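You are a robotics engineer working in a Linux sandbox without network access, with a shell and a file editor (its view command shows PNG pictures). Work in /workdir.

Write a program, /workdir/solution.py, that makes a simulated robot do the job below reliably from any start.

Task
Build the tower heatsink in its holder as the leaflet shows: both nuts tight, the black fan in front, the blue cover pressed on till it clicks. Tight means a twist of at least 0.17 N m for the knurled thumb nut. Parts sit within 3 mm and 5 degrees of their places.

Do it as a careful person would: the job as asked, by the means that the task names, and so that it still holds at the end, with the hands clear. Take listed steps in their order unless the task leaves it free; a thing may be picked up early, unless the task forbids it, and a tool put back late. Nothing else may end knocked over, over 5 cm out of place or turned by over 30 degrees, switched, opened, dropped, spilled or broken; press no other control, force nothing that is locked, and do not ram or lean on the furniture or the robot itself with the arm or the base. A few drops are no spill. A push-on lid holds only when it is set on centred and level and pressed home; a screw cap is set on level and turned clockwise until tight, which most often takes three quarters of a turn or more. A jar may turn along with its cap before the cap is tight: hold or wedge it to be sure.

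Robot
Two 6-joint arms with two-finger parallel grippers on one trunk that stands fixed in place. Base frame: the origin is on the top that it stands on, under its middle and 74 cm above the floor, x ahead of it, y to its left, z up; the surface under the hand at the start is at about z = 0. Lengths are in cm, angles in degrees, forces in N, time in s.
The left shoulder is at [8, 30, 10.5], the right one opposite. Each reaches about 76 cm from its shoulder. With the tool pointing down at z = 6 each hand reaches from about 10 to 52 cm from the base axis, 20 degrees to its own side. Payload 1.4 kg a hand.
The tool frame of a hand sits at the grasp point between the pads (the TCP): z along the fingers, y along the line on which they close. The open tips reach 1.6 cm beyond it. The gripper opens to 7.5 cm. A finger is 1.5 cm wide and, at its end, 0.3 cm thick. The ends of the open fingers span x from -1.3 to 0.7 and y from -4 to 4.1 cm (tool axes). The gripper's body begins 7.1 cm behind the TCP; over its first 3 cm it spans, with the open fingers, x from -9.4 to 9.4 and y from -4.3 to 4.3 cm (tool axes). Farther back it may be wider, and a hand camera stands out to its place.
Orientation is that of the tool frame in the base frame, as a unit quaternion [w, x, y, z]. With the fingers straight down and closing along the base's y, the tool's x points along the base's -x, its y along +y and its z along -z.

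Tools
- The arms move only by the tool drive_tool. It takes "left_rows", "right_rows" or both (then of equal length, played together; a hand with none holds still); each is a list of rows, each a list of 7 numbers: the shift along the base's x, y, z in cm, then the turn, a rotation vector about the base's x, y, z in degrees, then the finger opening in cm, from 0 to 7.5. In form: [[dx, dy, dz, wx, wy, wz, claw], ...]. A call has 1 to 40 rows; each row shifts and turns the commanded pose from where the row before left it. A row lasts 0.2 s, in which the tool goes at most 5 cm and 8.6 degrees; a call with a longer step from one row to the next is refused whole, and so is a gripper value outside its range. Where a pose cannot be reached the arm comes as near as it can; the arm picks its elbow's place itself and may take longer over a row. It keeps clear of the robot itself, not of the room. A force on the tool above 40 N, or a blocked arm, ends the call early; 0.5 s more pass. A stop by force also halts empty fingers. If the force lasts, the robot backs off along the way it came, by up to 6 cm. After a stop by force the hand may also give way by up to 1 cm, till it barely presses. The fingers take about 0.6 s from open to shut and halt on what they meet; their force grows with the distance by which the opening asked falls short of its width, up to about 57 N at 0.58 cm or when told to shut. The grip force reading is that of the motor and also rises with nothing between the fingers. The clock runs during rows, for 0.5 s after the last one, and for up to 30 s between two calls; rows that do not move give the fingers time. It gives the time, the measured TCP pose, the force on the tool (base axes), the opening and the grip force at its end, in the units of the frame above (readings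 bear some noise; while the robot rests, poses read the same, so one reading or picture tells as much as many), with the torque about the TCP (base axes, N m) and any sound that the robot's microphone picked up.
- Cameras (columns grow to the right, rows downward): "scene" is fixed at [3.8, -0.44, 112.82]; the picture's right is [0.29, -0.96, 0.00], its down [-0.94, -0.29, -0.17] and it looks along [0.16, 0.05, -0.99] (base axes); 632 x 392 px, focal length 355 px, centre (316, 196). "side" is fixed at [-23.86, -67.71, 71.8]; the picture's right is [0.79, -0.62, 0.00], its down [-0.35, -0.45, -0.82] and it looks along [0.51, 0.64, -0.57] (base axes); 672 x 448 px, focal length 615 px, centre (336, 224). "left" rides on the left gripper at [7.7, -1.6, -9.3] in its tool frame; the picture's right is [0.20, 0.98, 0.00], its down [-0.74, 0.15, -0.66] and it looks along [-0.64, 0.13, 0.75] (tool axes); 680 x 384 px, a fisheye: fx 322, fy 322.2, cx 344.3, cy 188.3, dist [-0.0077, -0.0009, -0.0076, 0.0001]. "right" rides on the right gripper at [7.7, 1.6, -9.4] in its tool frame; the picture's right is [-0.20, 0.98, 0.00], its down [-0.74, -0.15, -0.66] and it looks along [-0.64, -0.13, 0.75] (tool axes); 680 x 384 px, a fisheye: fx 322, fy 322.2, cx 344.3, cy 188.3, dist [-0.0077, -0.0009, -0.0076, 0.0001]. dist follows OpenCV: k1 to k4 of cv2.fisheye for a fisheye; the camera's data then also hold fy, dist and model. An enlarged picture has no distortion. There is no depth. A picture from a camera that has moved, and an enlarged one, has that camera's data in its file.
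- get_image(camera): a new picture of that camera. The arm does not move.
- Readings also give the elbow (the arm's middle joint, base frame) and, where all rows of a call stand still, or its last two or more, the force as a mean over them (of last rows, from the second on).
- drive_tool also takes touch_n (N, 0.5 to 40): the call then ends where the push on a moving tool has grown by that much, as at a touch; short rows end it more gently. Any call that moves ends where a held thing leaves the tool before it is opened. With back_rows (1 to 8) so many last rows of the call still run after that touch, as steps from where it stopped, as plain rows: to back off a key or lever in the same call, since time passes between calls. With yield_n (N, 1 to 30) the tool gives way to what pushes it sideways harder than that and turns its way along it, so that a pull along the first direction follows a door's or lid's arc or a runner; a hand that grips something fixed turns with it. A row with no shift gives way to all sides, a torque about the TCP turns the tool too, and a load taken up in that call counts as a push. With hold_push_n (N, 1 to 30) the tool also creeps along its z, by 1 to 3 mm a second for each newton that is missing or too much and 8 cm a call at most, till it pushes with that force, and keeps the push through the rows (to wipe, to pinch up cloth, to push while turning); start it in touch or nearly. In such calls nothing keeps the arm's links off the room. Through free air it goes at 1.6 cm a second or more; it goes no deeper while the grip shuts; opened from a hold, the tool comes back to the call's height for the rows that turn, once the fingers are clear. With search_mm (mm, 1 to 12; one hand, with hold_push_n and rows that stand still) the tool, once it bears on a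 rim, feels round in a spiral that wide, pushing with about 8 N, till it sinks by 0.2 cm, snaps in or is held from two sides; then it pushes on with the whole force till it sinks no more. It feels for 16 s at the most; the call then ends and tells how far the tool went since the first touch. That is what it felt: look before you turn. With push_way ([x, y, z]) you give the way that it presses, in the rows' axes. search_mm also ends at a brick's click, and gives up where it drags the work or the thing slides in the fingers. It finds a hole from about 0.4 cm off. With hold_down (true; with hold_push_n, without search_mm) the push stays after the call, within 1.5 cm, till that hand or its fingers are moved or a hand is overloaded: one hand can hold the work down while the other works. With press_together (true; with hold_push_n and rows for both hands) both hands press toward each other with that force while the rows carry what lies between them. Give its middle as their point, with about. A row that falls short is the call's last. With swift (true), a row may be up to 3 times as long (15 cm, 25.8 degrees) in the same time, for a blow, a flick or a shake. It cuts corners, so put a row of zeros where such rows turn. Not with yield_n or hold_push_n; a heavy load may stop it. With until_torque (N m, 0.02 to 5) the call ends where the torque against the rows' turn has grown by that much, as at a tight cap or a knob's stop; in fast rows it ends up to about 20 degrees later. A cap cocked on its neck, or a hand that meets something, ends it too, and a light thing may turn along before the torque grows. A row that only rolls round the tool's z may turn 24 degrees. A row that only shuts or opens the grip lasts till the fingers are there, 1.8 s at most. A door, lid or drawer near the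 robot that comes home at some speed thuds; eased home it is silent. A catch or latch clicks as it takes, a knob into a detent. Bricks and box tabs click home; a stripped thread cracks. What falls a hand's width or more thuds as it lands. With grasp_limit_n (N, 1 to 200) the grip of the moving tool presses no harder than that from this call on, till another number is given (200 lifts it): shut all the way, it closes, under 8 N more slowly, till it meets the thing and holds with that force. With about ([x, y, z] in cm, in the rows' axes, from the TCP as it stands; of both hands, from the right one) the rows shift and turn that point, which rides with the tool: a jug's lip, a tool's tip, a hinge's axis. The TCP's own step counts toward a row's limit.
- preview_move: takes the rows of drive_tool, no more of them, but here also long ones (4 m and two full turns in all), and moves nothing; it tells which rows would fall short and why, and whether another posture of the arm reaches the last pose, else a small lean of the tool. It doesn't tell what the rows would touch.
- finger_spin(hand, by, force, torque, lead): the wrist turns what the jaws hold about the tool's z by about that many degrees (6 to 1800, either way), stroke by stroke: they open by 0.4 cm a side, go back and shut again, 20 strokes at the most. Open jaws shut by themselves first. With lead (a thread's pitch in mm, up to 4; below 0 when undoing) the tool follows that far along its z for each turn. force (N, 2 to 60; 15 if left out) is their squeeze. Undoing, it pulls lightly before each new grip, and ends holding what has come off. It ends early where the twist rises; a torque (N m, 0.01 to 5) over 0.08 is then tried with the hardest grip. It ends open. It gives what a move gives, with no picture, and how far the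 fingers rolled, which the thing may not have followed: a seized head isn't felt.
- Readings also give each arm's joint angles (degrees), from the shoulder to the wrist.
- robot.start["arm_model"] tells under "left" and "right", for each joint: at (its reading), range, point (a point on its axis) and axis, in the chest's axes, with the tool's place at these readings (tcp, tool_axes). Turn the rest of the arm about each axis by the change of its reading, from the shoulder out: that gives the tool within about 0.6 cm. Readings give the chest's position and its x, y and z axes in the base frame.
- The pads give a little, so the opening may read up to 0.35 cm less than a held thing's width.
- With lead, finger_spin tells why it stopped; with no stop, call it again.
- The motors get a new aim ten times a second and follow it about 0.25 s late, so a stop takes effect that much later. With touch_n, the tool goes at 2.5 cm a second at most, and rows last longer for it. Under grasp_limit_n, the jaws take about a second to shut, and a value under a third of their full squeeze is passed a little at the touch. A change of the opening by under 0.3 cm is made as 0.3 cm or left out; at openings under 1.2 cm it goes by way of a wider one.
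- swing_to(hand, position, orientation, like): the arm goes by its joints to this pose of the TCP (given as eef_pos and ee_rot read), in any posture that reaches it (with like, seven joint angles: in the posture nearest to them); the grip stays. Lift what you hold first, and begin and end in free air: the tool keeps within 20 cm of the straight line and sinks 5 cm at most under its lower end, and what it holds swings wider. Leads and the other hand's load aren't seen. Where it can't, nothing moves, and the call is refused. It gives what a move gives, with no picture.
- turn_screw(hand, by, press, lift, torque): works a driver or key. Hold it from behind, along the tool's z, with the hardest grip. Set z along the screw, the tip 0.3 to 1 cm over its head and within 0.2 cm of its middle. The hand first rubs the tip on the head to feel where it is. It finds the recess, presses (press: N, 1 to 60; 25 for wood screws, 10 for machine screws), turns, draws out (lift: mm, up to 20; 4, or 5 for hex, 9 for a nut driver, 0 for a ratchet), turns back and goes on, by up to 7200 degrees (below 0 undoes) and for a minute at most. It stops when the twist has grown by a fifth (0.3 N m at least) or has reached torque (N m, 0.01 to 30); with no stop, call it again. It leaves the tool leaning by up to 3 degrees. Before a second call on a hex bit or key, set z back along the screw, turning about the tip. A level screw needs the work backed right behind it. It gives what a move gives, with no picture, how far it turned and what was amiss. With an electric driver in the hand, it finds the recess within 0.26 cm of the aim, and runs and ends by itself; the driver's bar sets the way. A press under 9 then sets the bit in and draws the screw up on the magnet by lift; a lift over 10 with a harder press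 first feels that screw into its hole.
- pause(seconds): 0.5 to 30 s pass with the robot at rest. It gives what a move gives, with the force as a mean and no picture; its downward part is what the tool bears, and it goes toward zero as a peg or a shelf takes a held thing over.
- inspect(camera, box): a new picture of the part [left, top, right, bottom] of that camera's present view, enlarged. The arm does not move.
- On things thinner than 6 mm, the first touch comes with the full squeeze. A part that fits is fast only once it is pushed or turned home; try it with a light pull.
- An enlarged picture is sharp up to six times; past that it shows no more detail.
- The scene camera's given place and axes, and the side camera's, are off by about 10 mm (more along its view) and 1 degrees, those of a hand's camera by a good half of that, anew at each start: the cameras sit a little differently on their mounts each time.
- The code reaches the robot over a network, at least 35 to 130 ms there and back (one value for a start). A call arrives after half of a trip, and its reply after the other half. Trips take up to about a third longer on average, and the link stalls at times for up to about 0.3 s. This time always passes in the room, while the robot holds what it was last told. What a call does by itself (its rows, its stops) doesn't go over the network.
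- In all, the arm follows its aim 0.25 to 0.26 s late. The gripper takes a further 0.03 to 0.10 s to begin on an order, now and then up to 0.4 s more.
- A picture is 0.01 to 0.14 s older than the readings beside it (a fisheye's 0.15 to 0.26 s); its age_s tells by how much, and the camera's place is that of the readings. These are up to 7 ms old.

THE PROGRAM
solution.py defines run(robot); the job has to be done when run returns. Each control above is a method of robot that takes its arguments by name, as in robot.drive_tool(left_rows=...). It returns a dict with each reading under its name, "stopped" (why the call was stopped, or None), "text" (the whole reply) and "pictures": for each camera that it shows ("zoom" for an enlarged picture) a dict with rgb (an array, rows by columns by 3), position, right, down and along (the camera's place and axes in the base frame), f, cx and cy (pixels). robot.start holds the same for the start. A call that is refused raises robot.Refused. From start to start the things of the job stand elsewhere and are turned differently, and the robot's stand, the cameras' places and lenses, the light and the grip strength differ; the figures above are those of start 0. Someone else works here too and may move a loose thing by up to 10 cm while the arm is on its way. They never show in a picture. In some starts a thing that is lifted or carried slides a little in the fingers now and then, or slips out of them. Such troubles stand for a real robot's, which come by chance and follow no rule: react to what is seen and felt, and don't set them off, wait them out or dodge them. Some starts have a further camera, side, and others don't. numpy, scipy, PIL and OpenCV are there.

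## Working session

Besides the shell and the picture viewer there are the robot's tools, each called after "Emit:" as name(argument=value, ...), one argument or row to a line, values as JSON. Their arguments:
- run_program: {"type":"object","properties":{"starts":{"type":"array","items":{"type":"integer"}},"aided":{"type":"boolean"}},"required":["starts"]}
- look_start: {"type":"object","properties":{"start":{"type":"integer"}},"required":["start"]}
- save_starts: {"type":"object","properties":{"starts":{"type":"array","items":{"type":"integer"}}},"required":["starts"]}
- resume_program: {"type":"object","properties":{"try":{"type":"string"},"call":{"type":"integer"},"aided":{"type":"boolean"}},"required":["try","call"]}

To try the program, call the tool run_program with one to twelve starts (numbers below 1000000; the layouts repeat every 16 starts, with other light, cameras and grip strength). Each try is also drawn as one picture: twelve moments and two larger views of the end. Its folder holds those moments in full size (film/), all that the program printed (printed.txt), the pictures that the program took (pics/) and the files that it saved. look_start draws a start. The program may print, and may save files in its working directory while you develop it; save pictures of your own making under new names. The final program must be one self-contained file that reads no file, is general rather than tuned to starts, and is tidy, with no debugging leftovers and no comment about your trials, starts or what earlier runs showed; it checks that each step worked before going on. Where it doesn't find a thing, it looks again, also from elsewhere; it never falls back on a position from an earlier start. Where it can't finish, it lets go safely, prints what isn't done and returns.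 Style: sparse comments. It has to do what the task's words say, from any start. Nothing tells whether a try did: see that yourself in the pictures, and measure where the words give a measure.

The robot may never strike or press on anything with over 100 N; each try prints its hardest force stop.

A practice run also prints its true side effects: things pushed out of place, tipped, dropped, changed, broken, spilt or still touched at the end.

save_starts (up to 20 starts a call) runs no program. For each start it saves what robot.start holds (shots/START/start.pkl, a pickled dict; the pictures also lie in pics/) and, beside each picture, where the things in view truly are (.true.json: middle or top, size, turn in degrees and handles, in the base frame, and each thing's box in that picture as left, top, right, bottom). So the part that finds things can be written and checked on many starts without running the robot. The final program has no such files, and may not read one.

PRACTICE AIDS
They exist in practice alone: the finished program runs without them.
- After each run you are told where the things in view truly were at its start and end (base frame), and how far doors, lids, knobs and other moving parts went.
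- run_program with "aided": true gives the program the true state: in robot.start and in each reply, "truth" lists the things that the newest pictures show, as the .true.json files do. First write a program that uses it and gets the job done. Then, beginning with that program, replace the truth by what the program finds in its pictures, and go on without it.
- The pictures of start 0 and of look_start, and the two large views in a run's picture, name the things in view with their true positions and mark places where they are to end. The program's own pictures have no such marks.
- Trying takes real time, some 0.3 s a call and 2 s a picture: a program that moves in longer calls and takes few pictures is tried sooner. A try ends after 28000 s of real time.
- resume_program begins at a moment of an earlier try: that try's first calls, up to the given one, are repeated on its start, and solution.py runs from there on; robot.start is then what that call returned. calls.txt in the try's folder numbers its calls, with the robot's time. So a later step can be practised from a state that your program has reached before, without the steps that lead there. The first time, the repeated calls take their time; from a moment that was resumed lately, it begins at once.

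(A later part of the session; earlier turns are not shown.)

```bash
cd /workdir; cat src/i_hands.py
```

```text
# ---------------------------------------------------------------- taking and setting down

FIRM, SLID = (0.12, 0.07, 0.12, 0.6, 0.8, 0.7), (0.3, 0.12, 0.3, 2, 5, 2)
# How far a part may move in its place.
PLAY = {"base": (0.04, 0.04, 0.01, 0.1, 0.1, 0.6), "pipe": (0.03, 0.03, 0.02, 0.5, 0.8, 0.4),
        "bar": (0.06, 0.06, 0.02, 0.3, 0.2, 0.8), "nut": (0.06, 0.06, 0.05, 1, 1, 1),
        "pack": (0.08, 0.08, 0.04, 0.3, 0.3, 0.7), "black fan": (0.1, 0.1, 0.05, 0.5, 0.5, 1),
        "white fan": (0.1, 0.1, 0.05, 0.5, 0.5, 1), "cover": (0.1, 0.1, 0.1, 1, 1, 1)}


class Grasp:
    """Where the finger tips go in a part's frame, how wide the part is there, and how the fingers come to it."""

    def __init__(self, tips, yaw, pitch, width, opening, come, merit=1.0):
        T = tool_at((0, 0, 0), yaw, pitch)
        corners = carry(T, [(FINGER[0, k], 0, TIP) for k in (1, 2)])
        self.T = pose(tips - np.r_[corners[:, :2].mean(0), corners[:, 2].min()]) @ T
        self.before = pose(come) @ self.T
        self.width, self.opening, self.merit = width, opening, merit
        self.yaw, self.pitch = yaw, pitch  # dev
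        self.span, self.shut, self.sort = (0, 0), self, (yaw, pitch // 20)

    def moved(self, T):
        other = copy.copy(self)
        other.T, other.before = T @ self.T, T @ self.before
        return other

    def askew(self, angle):
        """This grasp with the hand turned against the part, which comes into line as the fingers shut."""
        other = self.moved(swivelled(np.eye(4), self.T[:3, 3], angle * Z))
        other.opening, other.merit = min(self.opening + 0.05 * abs(angle), OPEN), self.merit * (0.7 - 0.01 * abs(angle))
        return other


def leaning(tips, yaw, pitches, width, opening, come, merit=1.0):
    """Grasps that differ in pitch; the first is the best."""
    return [Grasp(tips, yaw, pitch, width, opening, come, merit - 0.005 * abs(pitch - pitches[0])) for pitch in pitches]


def any_lean(tips, yaw, width, opening, height, merit=1.0):
    return leaning(tips, yaw, (20, *range(-20, 20, 5), *range(25, 51, 5)), width, opening, height * Z, merit)


def shifted(tips, way, *details):
    """Grasps at the middle of two faces, and less good ones to both sides of it."""
    return [g for k in (0, -1, 1) for g in any_lean(np.add(tips, k * way), *details, 1 - 0.3 * abs(k))]


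CARRYING = {
    "base": shifted((0, 0, 0.2), 1.5 * X, 0, 3.58, 5.4, 2.5) + any_lean((0, 0, 0.5), 90, 5.2, 5.9, 3.4, 0.8),
    "bar": shifted((0, 0, 0.2), 3 * X, 0, 2.8, 4.6, 2.6) + any_lean((0, 0, 0.95), 90, 4.4, 6, 2, 0.7),
    "nut": any_lean((0, 0, 0.35), 0, 2 * NUT_R, 3.8, 2.2),
    "pack": shifted((0, 0, 0.3), 2 * Y, 90, 5.2, 7, 2.7),
    "cover": shifted((0, 0, 0.2), 1.8 * Y, 90, 4.8, 6.6, 2.3),
}
CARRYING["black fan"] = CARRYING["white fan"] = [
    g for yaw in (90, -90) for g in shifted((-0.6, 0, 5.6), 1.8 * Y, yaw, 2.51, 4.4, 3.5)]
MAKESHIFT = {name: [g.askew(side * angle) for g in grasps for side in SIDES for angle in (10, 20, 30, 40)
                    if g.width / np.cos(np.radians(angle)) + 3 * np.tan(np.radians(angle)) < 7.2]
             for name, grasps in CARRYING.items() if name != "nut"}
# The base is too heavy to come into line, but its studs can be taken from any side.
MAKESHIFT["base"] = [g for yaw in range(0, 360, 15)
                     for g in leaning((-STUD_X, 0, 1.5), yaw, (30, 45, 15, 0, -15), 0.49, 2.4, 2.4 * Z, 0.7)]


def when_lying(turn, tips, yaw, width, opening, pitches=range(-40, 51, 5)):
    """Grasps from above for a part that lies turned; the tips' place is given in the part's frame."""
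    grasps = [Grasp((0, 0, 0), yaw + back, pitch, width, opening, Z).moved(pose(tips, np.negative(turn)))
              for back in (0, 180) for pitch in pitches]
    for grasp in grasps:
        grasp.before, grasp.shut = grasp.T @ pose(-2.5 * Z), grasp
    return grasps


def from_below(grasp, slant):
    """A grasp for a fan on its rails: one finger slides under its edge at a slant, the other one comes down on it."""
    under = grasp.T[:3, 3] + TIP * grasp.T[:3, 2] + grasp.opening / 2 * X
    other = grasp.moved(pose((1.3 - under[0]) * X) @ swivelled(np.eye(4), under, slant * np.cross(grasp.T[:3, 2], X)))
    other.before, other.merit = pose(-3 * grasp.T[:3, 2]) @ other.T, 1.2 - 0.01 * slant
    return other


FAN_ENDS = [g for turn, z in (((0, 0, 0), 6.7), (ON_HEAD, 1.3))
            for g in when_lying(turn, (-0.55, 0, z), 90, 2.51, 4.4, range(-30, 31, 15))]
RIGHTING = {
    "base": when_lying(ON_SIDE, (0.75, 0.3, 0.55), 0, 1.1, 2.6, (-15, 0, 15)),
    "pipe": when_lying(ON_BACK, (PIPE_R, 0, 4), 0, 2 * (LEG_Y + PIPE_R), OPEN)
    + [g for side in SIDES for g in when_lying(ON_BACK, (PIPE_R, side * LEG_Y, 5), 0, 2 * PIPE_R, 2.6)],
    "bar": when_lying(ON_SIDE, (0, -0.2, 0.9), 0, 1.8, 3.4) + when_lying(ON_HEAD, (3.3, 0, 1.2), 0, 2.8, 4.6),
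    "nut": when_lying(ON_SIDE, (0, -0.3, 0.62), 0, NUT_H, 2.8, (0,))
    + when_lying(ON_HEAD, (0, 0, 1.05), 0, 2 * NUT_R, 3.8),
    "pack": when_lying(ON_SIDE, (0, 2.2, 1), 90, 5.2, 7) + when_lying(ON_BACK, (-1, 0, 1), 90, PACK_H, 3.6),
    "cover": when_lying(ON_SIDE, (0, 1.8, 0.7), 90, 4.8, 6.6) + when_lying(ON_BACK, (-0.8, 0, 0.7), 90, 1.4, 3)
    + when_lying(ON_HEAD, (0, 2.4, 1.15), 90, 4.8, 6.6),
}
RIGHTING["black fan"] = RIGHTING["white fan"] = [
    *(g for side in SIDES for g in when_lying(ON_FRONT, (0.9, side * 4.19, 5.5), 0, 0.58, 2)),
    *FAN_ENDS, *(from_below(g, slant) for g in FAN_ENDS for slant in (20, 30))]
LIFT = {name: 5 if name == "pipe" else 3.5 for name in PLAY}


def turns_of(body):
    period = KINDS[body.name].period
    return [flat(0, 0, 0, yaw) for yaw in np.arange(0, 360, 18 if period == 1 else period or 360)]


def headroom(T, opening):
    """How high the lowest point of a hand is at each of these poses."""
    balls = hand_balls(round(opening, 1), 0)
    return (carry(T, balls[:, :3])[..., 2] - balls[:, 3]).min(-1)


def releases(body, rest, grasp):
    """Poses in which a part can be let go so that it comes to this rest, each with its pose after that."""
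    found = []
    for T in rest.rest @ turns_of(body):
        lean, corners = unit((T @ grasp.T)[:3, 2] * [1, 1, 0]), carry(T, body.shape.corners)
        balance = np.degrees(np.arctan2((corners @ lean).max(), corners[:, 2].max() / 2))
        for angle in np.arange(0, np.clip(balance - 20, 1, 41), 5):
            tilted = pose(turn=angle * np.cross(Z, lean)) @ T
            part, hand = carry(tilted, body.shape.corners)[:, 2].min(), headroom(tilted @ grasp.T, grasp.opening) + 0.05
            if hand - 0.01 * angle > part - 0.03 * angle:
                found.append((angle, raised(tilted, -min(part, hand - 0.01 * angle)), T))
    found.sort(key=lambda f: f[0])
    second = [f for f in found[1:] if f[0] == found[0][0] + 10 * (found[0][0] > 0)]
    return [f[1:] for f in found[:1] + second[:1]]


class Hands(Bench):
    def from_stand(self, arm, q, opening):
        P, radii = arm.balls(q, opening)
        return self.stand.gaps(P[:, :-2], radii[:-2]).min(1)

    def allowed(self, arm, grasp, place):
        q = arm.solve([place @ grasp.T, place @ grasp.before])[0]
        return all(arm.allows(posture, grasp.opening) for posture in q[self.from_stand(arm, q, grasp.opening) < 1.3])

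    def freedom(self, arm, body, places, grasps):
        """For each place of a body and each grasp: above 0 where the arm can come to it and lift it."""
        T, before = (np.reshape([[place @ getattr(g, key) for g in grasps] for place in places], (-1, 4, 4))
                     for key in ("T", "before"))
        q, free = np.zeros((len(T), 6)), np.zeros(len(T))
        openings = np.tile([g.opening for g in grasps], len(places))
        for opening in set(openings):
            ok = openings == opening
            free[ok] = headroom(T[ok], opening) > -0.1
            for poses in (T, before, raised(T, LIFT[body.name])):
                ok &= free > 0
                if ok.any():
                    q[ok], room = arm.solve(poses[ok], None if poses is T else q[ok])
                    free[ok] = np.minimum(free[ok], (room - ROOM) / 12)
                ok &= free > 0
                if ok.any():
                    clear = arm.clearance(q[ok], opening, [body, self.top, self.stand], other=False) - 0.25
                    near, wrist = self.from_stand(arm, q[ok], opening), arm.model(q[ok])[2][:, 3:, 2].min(1)
                    near = np.maximum(near - 0.25, 0.05 * (near + 2.4))
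                    free[ok] = np.min([free[ok], clear, near, (wrist - 7) / 3], 0)
        return np.maximum(free.reshape(len(places), -1), 0) * [g.merit for g in grasps]

    def options(self, arm, body, grasps):
        """Ways to take a body where it stands, as (freedom, arm, grasp, pose of the body); the best first."""
        places = [body.T @ turn for turn in turns_of(body)]
        free = self.freedom(arm, body, places, grasps) * [0.6 ** body.tried.count((arm, g.sort)) for g in grasps]
        eyes = np.array([(place @ g.before @ arm.mount)[:3, 3] for place in places for g in grasps])
        for b in [b for b in self.around(body, 40) if b.name != "pipe"]:
            hidden = b.shape.hides(carry(inv(b.T), body.middle() + 0.5 * Z), carry(inv(b.T), eyes))
            free[hidden.reshape(free.shape)] *= 0.1
        return sorted(((free[i, k], arm, grasps[k], places[i]) for i, k in np.argwhere(free)), key=lambda o: -o[0])

    def spots(self, body, rest, away):
        """Free places on the table that lie at least so far away from the holder, the handier ones first."""
        P = lattice((14, 44), (-42, 30), 0.3, 23)
        P = P[(norm(P - self.holder.T[:3, 3]) > away) & (norm((P - body.middle())[:, :2]) > 2.5)]
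        size = norm(carry(rest, body.shape.frame)[:, :2]).max()
        room = np.min([b.shape.distance(carry(inv(b.T), P), 12) for b in self.obstacles()
                       if b not in (body, self.top)], 0) - size
        order = np.argsort(norm(P - (24, -2, 0)) - 4 * np.minimum(room, 4))
        return P[order][room[order] > 1.2] * [1, 1, 0]

    def best_spot(self, body, carrier, grasp, release, rest, arm, grasps, away):
        """Where a carrier can best leave a body for the arm to take it, with the merit of that place."""
        best, turns = (0, None), turns_of(body)[::3 if body.name == "nut" else 1]
        spots = self.spots(body, rest, away)[:96]
        for k in range(0, len(spots), 8):
            places = np.array([flat(*p, yaw) for p in spots[k:k + 8] for yaw in range(0, 360, 30)])
            free = self.freedom(carrier, body, places @ release, [grasp])[:, 0] / grasp.merit
            places, free = places[free > 0], free[free > 0]
            if len(places):
                then = np.max([self.freedom(arm, body, places @ rest @ turn, grasps).max(1) for turn in turns], 0)
                merit = np.minimum(then, free + 0.2) + free / (20 + k / 8)
                best = next(((merit[i], places[i]) for i in np.argsort(-merit)[:6]
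                             if merit[i] > best[0] and self.allowed(carrier, grasp, places[i] @ release)), best)
            if best[0] > 0.6:
                break
        return best

    def relay(self, body, arm, grasps, away=0):
        """Moves a body to where the arm can take it with one of the grasps, or at least to a handier place or rest."""
        rests, upright = RESTS[body.name], body.kind is KINDS[body.name]
        choice = CARRYING.get(body.name, grasps) if upright else RIGHTING[body.name]
        ways = [o for a in self.arms for o in self.options(a, body, choice)]
        if upright and max([o[0] for o in ways], default=0) < 0.3:
            ways += [o for a in self.arms for o in self.options(a, body, MAKESHIFT.get(body.name, choice))]
        ways.sort(key=lambda o: -o[0])
        for k, rest in enumerate(rests[:1 if upright else rests.index(body.kind) + 1]):
            onward = [g for g in RIGHTING[body.name] if any(releases(body, r, g.shut) for r in rests[:k])]
            tried, plans = set(), []
            for free, carrier, grasp, place in ways:
                if len(tried) >= 5 or (carrier, grasp.sort) in tried or not self.allowed(carrier, grasp, place):
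                    continue
                for release, T in releases(body, rest, grasp.shut):
                    tried.add((carrier, grasp.sort))
                    taker = (carrier, onward) if onward else (arm, grasps)
                    merit, spot = self.best_spot(body, carrier, grasp.shut, release, T, *taker, away)
                    plans += [(merit * free, carrier, grasp, place, spot @ release, spot @ T)] if merit else []
                if plans and max(p[0] for p in plans) > 0.4 * free:
                    break
            if plans:
                merit, carrier, grasp, place, release, T = max(plans, key=lambda p: p[0])
                note('relay', body.name, carrier.side, merit, k, release[:3, 3], turn_of(release), grasp is grasp.shut, grasp.yaw, grasp.pitch)
                if self.pick(carrier, body, grasp, place):
                    body.kind, body.home = rest, (release, T)
                    self.set_down(carrier)
                    if not upright:
                        self.examine(body)
                return
        raise Trouble(f"no hand can take the {body.name}")

    def new_home(self, arm):
        """Chooses another place for the held body, by how it sits in the fingers now."""
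        body, grasp = arm.held, arm.grasp.moved(inv(arm.grip) @ inv(arm.grasp.T))
        body.T = body.home[1]
        release, T = flat(*-body.T[:2, 3]) @ body.home
        merit, spot = self.best_spot(body, arm, grasp, release, T, arm, [grasp], 0)
        if merit:
            body.home = spot @ release, spot @ T

    def set_down(self, arm):
        """Lets the held body go at the first pose of its home, from which it comes to rest at the second."""
        release, T = arm.held.home
        level = np.allclose(release, T, atol=0.01)
        try:
            arm.go(raised(release, 2.5) @ inv(arm.grip), 0.3)
            self.lower(arm, release, beyond=1.0 * level, within=0.8)
        except Trouble as trouble:
            if not isinstance(trouble, Dropped) and arm.held.name != "pipe":
                self.new_home(arm)
            raise
        body = self.let_go(arm)
        self.add(body.name, body).expect(nudge(T, gap(body.T, release) * [1, 1, 0, 0, 0, 1]), SEEN_FROM_AFAR)
        if level:
            self.study(arm, body)

    def fetch(self, body, arm, grasps):
        for _ in range(12):
            ways = self.options(arm, body, grasps) if body.kind is KINDS[body.name] or body.name == "pipe" else []
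            way = next((way for way in ways if self.allowed(*way[1:])), None)
            if not way or len(body.tried) % 4 >= 2 and body.name != "pipe":
                self.relay(body, arm, grasps)
            elif self.pick(arm, body, *way[2:]):
                return
        raise Lost(f"the {body.name} can't be taken")

    def back_off(self, arm, T):
        """A pose behind T from which the camera has a wider view of what the hand would hold at T."""
        back = -(T @ arm.mount)[:3, 2]
        poses = np.array([pose(a * back + b * Z) @ T for a, b in ((7, 3), (5, 4), (3, 5), (2, 3), (0, 3), (0, 0))])
        q, room = arm.solve(poses)
        return poses[np.minimum(np.minimum(arm.clearance(q), room - ROOM), 2).argmax()]

    def pick(self, arm, body, grasp, place):
        """Tells whether the body hangs in the fingers."""
        body.expect(place, body.doubt)
        body.tried.append((arm, grasp.sort))
        self.park(arm.other)
        if arm.claw < grasp.opening and arm.clearance(arm.q, grasp.opening)[0] > 1:
            arm.jaws(grasp.opening)
        arm.go(self.back_off(arm, place @ grasp.before), 1)
        arm.jaws(grasp.opening)
        for step in range(4):
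            place = body.T
            if step:
                arm.go(place @ grasp.before, 0.2)
            if not self.study(arm, body):
                if step:
                    arm.go(self.back_off(arm, place @ grasp.before), 1)
                if not (step and self.study(arm, body)):
                    self.find_again(body)
                return False
            if self.freedom(arm, body, [body.T], [grasp]).max() == 0:
                return False
            if step and norm(gap(body.T, place)[:3]) < 0.5:
                break
        if not self.take(arm, body, grasp):
            return False
        self.things.remove(body)
        body.home = body.T, body.T
        arm.line(raised(body.T @ grasp.T, LIFT[body.name]), 0.8)
        self.check_grip(arm, arm.look())
        if body.kind is RESTS[body.name][0] and grasp is grasp.shut and norm(gap(arm.grip, inv(grasp.T))[:3]) > 0.6:
            self.set_down(arm)
        return arm.held is body

    def take(self, arm, body, grasp):
        T = body.T @ grasp.T
        arm.settle(body.T @ grasp.before, 0.15)
        arm.line(T, 0.5, touch_n=12)
        arm.settle(T, 0.2, 2)
        note('grasp miss', gap(T, arm.T))
        arm.jaws(0)
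        note('width', arm.opening, grasp.width)
        if not max(grasp.width - 0.6, 0.2) < arm.opening < grasp.width + (0.25 if grasp is grasp.shut else 1.6):
            arm.jaws(grasp.opening)
            arm.line(body.T @ grasp.before)
            return False
        arm.held, arm.grasp, arm.grip = body, grasp.shut, inv(grasp.shut.T) @ grasp.T @ inv(arm.T) @ body.T
        arm.grip[1, 3] = inv(grasp.shut.T)[1, 3]
        arm.first_grip = arm.grip
        return True

    def check_grip(self, arm, views):
        """Measures how the held body sits in the fingers."""
        body, camera, others = arm.held, views[0].camera, self.around(arm.held)
        tool = camera.T @ inv(arm.mount)
        doubt, camera.doubt = camera.doubt, None
        body.expect(tool @ arm.first_grip, spread(FIRM, tool) * (4 if body.name == "pipe" else 1))
        fit(views, [body], 0.2, others)
        firm, arm.grip = agreement(views, body, others), inv(tool) @ body.T
        body.expect(raised(tool @ arm.first_grip, -0.3), spread(SLID, tool) + spread((0, 0, 0.7, 0, 0, 0)))
        slid = fit_widely(views, body, body, others)
        note('grip', body.name, firm, gap(arm.grip, arm.first_grip), slid, gap(inv(tool) @ body.T, arm.first_grip))
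        if slid > max(firm + 0.08, 0.3):
            note('SLID')
            arm.grip = arm.first_grip = inv(tool) @ body.T
        camera.doubt, body.T = doubt, tool @ arm.grip
        snap('grip', views, [body], others)
        for view in views:
            view.screens = [*view.screens[:1], (body.shape, inv(camera.T) @ body.T)]

    def sight(self, arm, focus):
        views = arm.look()
        arm.zoom(views, focus)
        self.check_grip(arm, views)
        self.fix(arm, views)

    def bring_watcher(self, arm, target):
        found = [self.viewpoints(arm.other, target, far, range(-45, 46, 15), range(0, 61, 10)) for far in (21, 25)]
        T, q = (np.concatenate(part) for part in zip(*found))
        if not len(q):
            raise Trouble(f"the {arm.other.side} camera finds no place to watch from")
        aim = (T @ arm.other.mount)[:, :3, 2]
        best = norm(aim - unit([0.6, -1, -0.35])).argmin()
        note('watchers', len(q), aim[best])
        arm.other.jaws(OPEN)
        arm.other.swing(q[best])

    def watch(self, arm, focus):
        """Measures with the other hand's camera where the held body is."""
        views, body = arm.other.look(), arm.held
        arm.other.zoom(views, focus)
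        camera = views[0].camera
        for view in views:
            view.screens = [*view.screens, (make_fingers(round(arm.opening, 1)), inv(camera.T) @ arm.T)]
        body.expect(arm.load, spread((0.25, 0.25, 0.25, 1, 1, 1)))
        self.things.append(body)
        self.fix(arm.other, views)
        self.things.remove(body)
        doubt, camera.doubt = camera.doubt, None
        fit_widely(views[1:], body, body, self.built)
        camera.doubt = doubt
        fit(views, [*self.built, body], 0.1, self.things)
        note('watch', agreement(views, body, self.built), gap(body.T, body.prior), np.sqrt(np.diag(body.rest)))
        snap('watch', views, [*self.built, body])
        arm.grip = inv(arm.T) @ body.T

    def align(self, arm, goal, height, focus, within=0.1):
        """Brings the held body over its goal, by sight; goal gives a pose by the newest measures."""
        for _ in range(3):
            arm.settle(raised(goal(), height) @ inv(arm.grip), within, 3)
            self.sight(arm, focus)
            miss = gap(raised(goal(), height), arm.load)
            note('align', miss, truly(self, arm.held))
            if max(norm(miss[:2]), norm(miss[3:]) / 8) < within + 0.15:
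                break

    def feed(self, arm, goal, mouth, focus):
        """Feels the held body past the rim that it meets at the height mouth over its goal."""
        for _ in range(4):
            self.align(arm, goal, mouth + 0.5, focus)
            T, shift = goal(), np.array([0, 0, mouth - 0.5])
            arm.alight(raised(T, mouth + 0.2), 0.08)
            for k in range(9):
                arm.line(pose(shift) @ T @ inv(arm.grip), 0.15)
                miss = gap(arm.load, T)
                note('feed', shift, miss - [0, 0, mouth, 0, 0, 0], arm.force)
                if miss[2] < mouth - 0.22:
                    return
                shift[:2] = np.clip(shift[:2] + 0.07 * spiral(k) - miss[:2], -0.6, 0.6)
            arm.line(raised(T, mouth + 0.5) @ inv(arm.grip), 0.3)
        raise Trouble(f"the {arm.held.name} doesn't go in")

    def lower(self, arm, T, force=8, beyond=0.4, within=0.3):
        """Lowers the held body till it bears on its place."""
        aim = T
        for k in range(9):
            arm.line(raised(aim, -beyond) @ inv(arm.grip), 0.3, touch_n=force + k)
            miss = gap(arm.load, T)
            note('lower', miss, arm.force)
            if miss[2] < within + 0.2 * max(k - 4, 0):
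                return
            aim = pose((*spiral(k) * 0.11, 0)) @ T
            arm.line(raised(aim, miss[2] + 0.3) @ inv(arm.grip), 0.3)
            self.check_grip(arm, arm.look())
            arm.settle(raised(aim, gap(arm.load, T)[2]) @ inv(arm.grip), 0.07, 2)
        raise Trouble(f"the {arm.held.name} sticks on its way down")

    def let_go(self, arm):
        body, grasp = arm.held, arm.grasp
        body.expect(arm.load)
        arm.held = None
        arm.jaws(grasp.opening)
        arm.line(body.T @ grasp.before @ inv(grasp.T) @ inv(body.T) @ arm.T, 0.8)
        return body

    def seated(self, arm, body, T):
        """Looks whether a part that was let go in the holder is in its place; else it is left as it was seen."""
        views = arm.look()
        body.expect(T, spread((0.2, 0.2, 0.3, 2, 2, 2)))
        arm.zoom(views, body.corners())
        fit(views, [*self.built, body], 0.3, self.things)
        near, close = agreement(views, body, self.built), body.T
        views[0].camera.doubt = None
        body.expect(raised(T, 0.4), spread((0.35, 0.35, 0.7, 5, 5, 4)))
        body.score = fit_widely(views, body, body, self.built)
        if body.score < near + 0.06:
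            body.score, body.T = near, close
        miss = gap(body.T, T)
        note('seated', body.name, near, body.score, miss, truly(self, body))
        snap('seated', views, [*self.built, body])
        least = 0.45 if body.name == "pipe" else 0.33
        return body.score > least and norm(miss[:2]) < 0.36 and abs(miss[2]) < 0.27 and norm(miss[3:]) < 5
```

```bash
cd /workdir; cat src/j_steps.py
```

```text
# ---------------------------------------------------------------- the steps of the leaflet

BAR_Z, NUT_Z, THREAD_START, STUD_TOP, PIPE_TOP, LEAD = 2.2, 3.0, 3.45, PLATE + STUD_H, PLATE + 0.5 + PIPE_H, 0.08
PACKS_TOP, COVER_H, SNUG, TIGHT = COMB_TOP + 4 * PACK_H, 1.4, 0.14, 0.27
PIPE_PLACES, HOVER = (PITCH, 0, -PITCH), PIPE_TOP + 1.1
BUILDING = {
    "base": leaning((0, 0, 0.5), -90, (25, 20), 5.2, 5.9, 3.4 * Z),
    "pipe": leaning((0.6, 0, 5), 0, (45, 40, 50), 2 * (LEG_Y + PIPE_R), OPEN, -3 * X)
    + [Grasp((PIPE_R - 0.54 * np.cos(np.radians(pitch)), 0, 6), 0, pitch, 2 * (LEG_Y + PIPE_R), OPEN, -3 * X, 0.3)
       for pitch in (50, 55, 60)],
    "bar": leaning((3.9, 0, 0.2), 0, (0,), 2.8, 4.6, 2.6 * Z),
    "pack": leaning((0, -0.8, 0.9), 90, (25, 30, 35), 5.2, 7, 2.2 * Z),
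    "black fan": leaning((-0.6, 0.7, 6.5), 90, (45, 40, 50, 55), 2.51, 4.4, 3.5 * Z),
    "white fan": leaning((-0.6, -0.7, 6.5), -90, (50, 40, 45, 55), 2.51, 4.4, 3.5 * Z),
    "cover": leaning((0, 0.4, 0.35), 90, (30, 35, 25), 4.8, 6.6, 2.2 * Z),
}


class Job(Hands):
    def place(self, x, z, yaw=0.0):
        return self.holder.T @ flat(x, 0, z, yaw)

    def region(self, x, y, z):
        return carry(self.holder.T, lattice(x, y, z, 2))

    def over(self, name, x, z, yaw=0.0):
        """A place that is reckoned from where a built part was last seen."""
        T = [b for b in self.built[1:] if b.name == name][-1].T
        return flat(*T[:2, 3], 0, yaw_of(T)) @ flat(x, 0, z, yaw)

    def on_pipes(self, z):
        """The middle of the pipes' tips, at a height."""
        tips = np.array([carry(b.T, (0, 0, PIPE_H)) - x * self.holder.T[:3, 0]
                         for b, x in zip([b for b in self.built[1:] if b.name == "pipe"], PIPE_PLACES)])
        return flat(*(tips.min(0) + tips.max(0))[:2] / 2, z, yaw_of(self.holder.T))

    def next_one(self, name):
        if not self.named(name):
            return self.find(name)
        if name == "pipe":
            return min(self.named(name), key=lambda b: b.T[0, 3])
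        return min(self.named(name), key=lambda b: norm(b.T[:2, 3] - self.holder.T[:2, 3]))

    def make_room(self, arm, tools):
        """Moves fans away that stand where the hand has to work."""
        balls = arm.balls(arm.solve(tools)[0], 5.0)
        for fan in self.named("black fan") + self.named("white fan"):
            for _ in range(3):
                if fan.gaps(*balls).min() < 0.8:
                    self.relay(fan, self.right, BUILDING[fan.name], away=22)

    def install(self, name, arm, insert, seat, height, grasps=None):
        """Fetches a part and has insert bring it down to its seat from that height, as often as it takes."""
        grasps, body, reason = grasps or BUILDING[name], self.next_one(name), "it doesn't sit in its place"
        rooms = [arm.solve([raised(seat, z) @ g.T for z in (0, height)])[1].min() for g in grasps]
        grasps = [g for g, room in zip(grasps, rooms) if room >= min(max(rooms), 7) or name == "nut"]
        for _ in range(8):
            try:
                for hand in self.arms:
                    if hand.held and (hand is not arm or hand.grasp not in grasps):
                        self.set_down(hand)
                if body in self.things:
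                    if seat[2, 3] < COMB_TOP:
                        self.make_room(arm, [seat @ flat(0, 0, z, yaw) @ g.T for g in grasps for z in (0, height)
                                             for yaw in np.linspace(*g.span, 6)])
                    self.fetch(body, arm, grasps)
                    keep(self, 'held%d' % len(self.built))
                if arm.held:
                    insert(arm, seat)
                    self.let_go(arm)
                if self.confirm(arm, body, seat):
                    body.expect(seat, spread(PLAY[name]))
                    self.built.append(body)
                    return
            except Trouble as trouble:
                note('TROUBLE', trouble)
                reason = trouble
                if isinstance(trouble, Dropped):
                    self.after_slip(seat)
                elif arm.held:
                    self.check_grip(arm, arm.look())
        raise Lost(reason)

    def after_slip(self, seat):
        (arm,) = [a for a in self.arms if a.held]
        body = self.let_go(arm)
        note('slipped at', body.T[:3, 3])
        if not self.in_line(body.T, seat, 1.5):
            self.add(body.name, body)
            if body.name == "pipe" and self.in_line(body.T, body.home[1]):
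                body.expect(body.home[1], SEEN_FROM_AFAR)
            else:
                self.find_again(body)

    def confirm(self, arm, body, seat):
        """Tells whether a part that was let go is in its seat; if not, it is taken or looked for again."""
        if "fan" in body.name and self.seated(arm.other, body, seat):
            return True
        turn = flat(0, 0, 0, np.mean(arm.grasp.span))
        for again in (False, True):
            if again:
                arm.go(self.back_off(arm, seat @ turn @ arm.grasp.before), 1)
            if self.seated(arm, body, seat):
                return True
        unseen = body.score < 0.35
        if unseen:
            body.expect(seat)
        if body.name == "nut":
            body.expect(flat(*body.T[:3, 3], yaw_of(seat)) @ turn)
        arm.go(body.T @ arm.grasp.before)
        if not self.take(arm, body, arm.grasp):
            self.find_again(self.add(body.name, body))
        elif unseen and body.name != "nut":
            self.lower(arm, seat)
            self.let_go(arm)
            return True
        return False

    @staticmethod
    def in_line(A, B, within=2):
        return norm(A[:2, 3] - B[:2, 3]) < within

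    def hover(self, arm, T):
        if self.in_line(arm.load, T) and arm.load[2, 3] < T[2, 3] + 1:
            arm.line(T @ inv(arm.grip), 0.4)
        else:
            arm.go(T @ inv(arm.grip), 0.3)

    def put(self, arm, goal, mouth, focus):
        self.hover(arm, raised(goal(), mouth + 1.1))
        self.feed(arm, goal, mouth, focus)

    def set_base(self, arm, T):
        focus = self.region((-6, 6), (-3, 3), (1, 4))
        self.hover(arm, raised(T, 5.2))
        self.align(arm, lambda: T, 5.2, focus, 0.2)
        self.feed(arm, lambda: T, 0.42, focus)
        self.lower(arm, T)

    def set_pipe(self, arm, T):
        mouth = COMB_TOP - PLATE - 0.8
        (q,), (room,) = arm.solve(raised(T, mouth + 1.1) @ inv(arm.grip))
        if room > 0 and not self.in_line(arm.load, T):
            # A pipe may slide far down in the fingers on its way.
            near = arm.way_out(q)
            arm.go(arm.model(near)[0][0], 0.2)
            self.check_grip(arm, arm.look())
        self.put(arm, lambda: T, mouth, self.region((-2, 2), (-4, 4), (2, 9)))
        self.lower(arm, T)

    def set_bar(self, arm, T):
        if not self.in_line(arm.load, T) or arm.load[2, 3] > PIPE_TOP:
            # The wrist can't hold the bar level above the pipes, so its front end leads.
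            for lean in range(17, 30, 3):
                top = T @ pose((3.9, 0, 12.6 + 0.16 * lean), (0, -lean, 0)) @ pose((-3.9, 0, 0))
                if arm.solve(top @ inv(arm.grip))[1][0] > 6:
                    break
            self.hover(arm, top)
            self.align(arm, lambda: top, 0, self.region((-5.5, 5.5), (-3, 3), (12, 15)), 0.2)
        arm.line(raised(T, 4) @ inv(arm.grip), touch_n=12)
        self.feed(arm, lambda: self.over("base", 0, BAR_Z), STUD_TOP - BAR_Z, self.region((-5.5, 5.5), (-2, 2), (2, 5)))
        self.lower(arm, T)

    def stroke_span(self, arm, stud, grasp):
        """The longest span of yaws through which the hand can turn a nut on a stud."""
        yaws, free = np.arange(-60, 190, 2.0), True
        for z in (0, 1.8):
            q, room = arm.solve([stud @ flat(0, 0, z, yaw) @ grasp.T for yaw in yaws])
            spare = [b for b in self.built + self.things if b.name in ("base", "bar", "black fan", "white fan")]
            free &= (room > 1.5) & (arm.clearance(q, 3.0, spare, other=False) > 0.25)
        runs = np.flatnonzero(np.diff(np.r_[0, free, 0])).reshape(-1, 2) - [0, 1]
        return max(yaws[runs], key=np.ptp, default=np.zeros(2))

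    def install_nut(self, x, pitches):
        grasps, stud = leaning((0, 0, 0.38), 0, pitches, 2 * NUT_R, 3.4, 2.2 * Z), self.place(x, NUT_Z)
        for grasp in grasps:
            grasp.span = self.stroke_span(self.right, stud, grasp)
        note('spans', *[g.span for g in grasps])
        widest = max(np.ptp(g.span) for g in grasps)
        if widest < 16:
            raise Lost("the hand has no room to turn the nut")
        self.install("nut", self.right, self.set_nut, stud, 1.2, [g for g in grasps if np.ptp(g.span) > 0.8 * widest])

    def set_nut(self, arm, T):
        x, (low, high) = (inv(self.holder.T) @ T)[0, 3], arm.grasp.span
        turned, slides, rows, idle = 0, 0, int((high - low) / 7.5) + 1, [0.05]

        def start():
            return self.over("bar", x, THREAD_START, high - 4)

        def stroke(yaws):
            z = max(THREAD_START - LEAD * turned / 360, NUT_Z)
            return arm.solve([self.over("bar", x, z, yaw) @ inv(arm.grip) for yaw in yaws], arm.q)[0]

        def yaw_now():
            return wrap(yaw_of(inv(self.holder.T) @ arm.load) - high) + high

        def new_grip():
            back = stroke(np.linspace(yaw_now(), high, rows + 1)[1:])
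            arm.follow(np.vstack([arm.aim, back]), [3.0] * (rows + 1))
            arm.aim = arm.aim + 0.25 * (arm.q - arm.aim)
            return back[[-1, -1]], [3.0, 0.0]

        if not self.in_line(arm.load, T, 0.6) or arm.load[2, 3] > THREAD_START + 0.15:
            self.put(arm, start, STUD_TOP - THREAD_START, self.region((x - 1.5, x + 1.5), (-1.5, 1.5), (3, 5.5)))
            arm.line(raised(start(), -0.1) @ inv(arm.grip), 0.15)
        snug = arm.follow(stroke(np.linspace(yaw_now(), low, 2 * rows + 1)[1:]), until_torque=SNUG)
        arm.grip = arm.first_grip = inv(arm.grasp.T)
        while turned < 3600:
            q, claws = new_grip()
            if snug:
                arm.follow(q, claws)
                peak = 0
                for yaw in np.arange(high - 3, low - 1, -3):
                    arm.follow(stroke([yaw]))
                    peak = max(peak, arm.torque[2] - np.median(idle))
                    note('tighten', turned, yaw, yaw_now(), arm.torque, np.median(idle), arm.opening, truly(self, arm.held)[:40])
                    if peak > TIGHT and turned > 1500:
                        return
                # At the limit of their grip the fingers slide round the nut.
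                snug, slides = peak > SNUG, slides + 1 if peak > 0.7 * TIGHT else 0
                if slides >= 3:
                    return
            else:
                q = np.vstack([q, stroke(np.linspace(high, low, rows + 1)[1:])])
                snug = arm.follow(q, claws + [0.0] * rows, until_torque=SNUG) or arm.torque[2] > np.median(idle) + SNUG
                idle += [] if snug else [arm.torque[2]]
                note('stroke', turned, yaw_now(), arm.torque, arm.force, arm.opening, truly(self, arm.held)[:40])
            turned += high - low
        if arm.line(raised(arm.T, 2), 0.3, touch_n=8):
            self.let_go(arm)
            raise Lost("the nut doesn't get tight")
        nut = arm.held
        self.set_down(arm)
        self.examine(nut)
        raise Trouble("the nut doesn't catch on its thread")

    def set_pack(self, arm, T):
        focus = self.region((-3, 3), (-4.2, 4.2), (11, 16.5))
        self.put(arm, lambda: self.on_pipes(T[2, 3]), PIPE_TOP - T[2, 3], focus)
        self.lower(arm, T)

    def set_fan(self, arm, T):
        side = np.sign((inv(self.holder.T) @ T)[0, 3])
        focus = self.region((side, side * 5.2), (-4.5, 4.5), (11, 21))

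        def at(out, y, z, tilt=0.0):
            T = self.over("pack", 0, PACKS_TOP) @ pose((side * (FAN_X + out), y, z), (-tilt, 0, 0))
            return T @ flat(0, 0, 0, 90 + 90 * side)

        def move(*where, pace=0.15):
            arm.line(at(*where) @ inv(arm.grip), pace)
            note('hook', gap(arm.load, at(0, 0, 0)), arm.force, arm.torque)
            return gap(arm.load, at(0, 0, 0))

        def hook():
            """One rail dips beside the packs and slides along them into its groove; then the other one follows."""
            move(0.25, 0.25, 1.1, 4, pace=0.4)
            self.watch(arm, focus)
            arm.alight(at(0.25, 0.25, 0.6, 4))
            move(0.25, 0.25, -0.08, 4)
            for out in np.arange(0.1, -0.55, -0.1):
                if move(out, -0.48, -0.15, 4)[1] < -0.24:
                    break
            return move(0.7 * out, -0.42, -0.7, 3)[2] < -0.48

        aside = np.zeros(3)
        if not (self.in_line(arm.load, T, 0.7) and arm.load[2, 3] < PACKS_TOP - 1):
            self.hover(arm, at(0, 0, 1.8))
            self.check_grip(arm, arm.look())
            self.bring_watcher(arm, self.place(side * 2, 15)[:3, 3])
            if not any(hook() for _ in range(4)):
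                raise Trouble(f"the {arm.held.name} doesn't go into its grooves")
            aside = side * 0.12 * X + 0.6 * gap(arm.load, at(0, 0, 0))[1] * Y
            arm.line(pose(aside) @ at(0, 0, -1.5) @ inv(arm.grip), 0.2)
        self.lower(arm, pose(aside) @ at(0, 0, -6.35), beyond=0, within=0.17)

    def set_cover(self, arm, T):
        focus, arm.snapped = self.region((-3, 3), (-4.2, 4.2), (11, 16)), False
        self.put(arm, lambda: self.on_pipes(PACKS_TOP), PIPE_TOP - PACKS_TOP, focus)
        arm.line(self.on_pipes(T[2, 3]) @ inv(arm.grip), 0.15)

    def press_cover(self):
        arm = self.right
        T = self.on_pipes(PACKS_TOP) @ Grasp((0, 0, COVER_H), 45, 18, 0, 0, Z).T
        arm.go(raised(T, 3), 0.5)
        arm.jaws(0)
        for _ in range(3):
            arm.settle(raised(T, 0.7))
            for depth in np.arange(-0.3, 4, 0.3):
                if arm.line(raised(T, -depth), 0.15) or arm.snapped:
                    break
                note('press', depth, gap(arm.T, T), arm.force)
            arm.line(raised(T, 3), 0.5)
            if arm.snapped:
                return
        raise Lost("the cover doesn't click")

    def prepare(self):
        self.stand_back()
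        self.survey()
        note([(b.name, b.T[:2, 3], round(yaw_of(b.T))) for b in self.things + self.built])
        for arm in self.arms:
            self.park(arm.other)
            self.calibrate(arm)
        for name in LOOSE:
            while len(self.named(name)) < KINDS[name].count:
                self.find(name)

    def steps(self):
        left, right, place = self.left, self.right, self.place
        yield "finding the parts", self.prepare
        yield "the base", lambda: self.install("base", left, self.set_base, place(0, PLATE), 5.2)
        for x in PIPE_PLACES:
            yield "the pipes", lambda x=x: self.install("pipe", left, self.set_pipe, place(x, PLATE + 0.5), 4.3)
        yield "the clamp bar", lambda: self.install("bar", right, self.set_bar, place(0, BAR_Z), 4)
        yield "the front nut", lambda: self.install_nut(-STUD_X, (-30, -25, -20))
        yield "the back nut", lambda: self.install_nut(STUD_X, (0, -3, -6, 3, 6))
        for z in np.arange(COMB_TOP, PACKS_TOP - 1, PACK_H):
            yield "the fin packs", lambda z=z: self.install("pack", right, self.set_pack, place(0, z), HOVER - z)
        yield "the white fan", lambda: self.install("white fan", right, self.set_fan, place(FAN_X, COMB_TOP, 180), 9.8)
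        yield "the black fan", lambda: self.install("black fan", right, self.set_fan, place(-FAN_X, COMB_TOP), 9.8)
        yield "the cover", lambda: self.install("cover", right, self.set_cover, place(0, PACKS_TOP + 0.15), 2)
        yield "pressing the cover on", self.press_cover

    def clear_away(self, arm):
        """Frees a hand and takes it away from the work."""
        for k in range(5):
            try:
                if arm.held and k < 3 and not self.in_line(arm.load, self.holder.T, 6):
                    self.set_down(arm)
                elif arm.held:
                    if k < 4:
                        arm.line(raised(arm.T, -carry(arm.load, arm.held.shape.corners)[:, 2].min()), 0.3, touch_n=6)
                    self.let_go(arm)
                self.park(arm)
                return
            except Dropped:
                arm.held = None
            except (Trouble, self.robot.Refused):
                arm.aim = arm.q
        print(f"The {arm.side} hand may not be clear of the work.")

    def build(self):
        steps = list(self.steps())
        for k, (_, step) in enumerate(steps):
            if k < getattr(self, 'first', 0): continue  # dev
            try:
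                step()
            except (Lost, Trouble, self.robot.Refused) as reason:
                print(f"Stopped: {reason}. Not done:", ", ".join(dict.fromkeys(name for name, _ in steps[k:])))
                note('GAVE UP', reason)
                break
            self.first = k + 1  # dev
            keep(self, 'step%02d' % k)
        else:
            print("The heatsink is built.")
        for arm in self.arms[::-1]:
            self.clear_away(arm)


def run(robot):
    SPY[0] = robot = Spy(robot)  # dev
    Job(robot).build()
```

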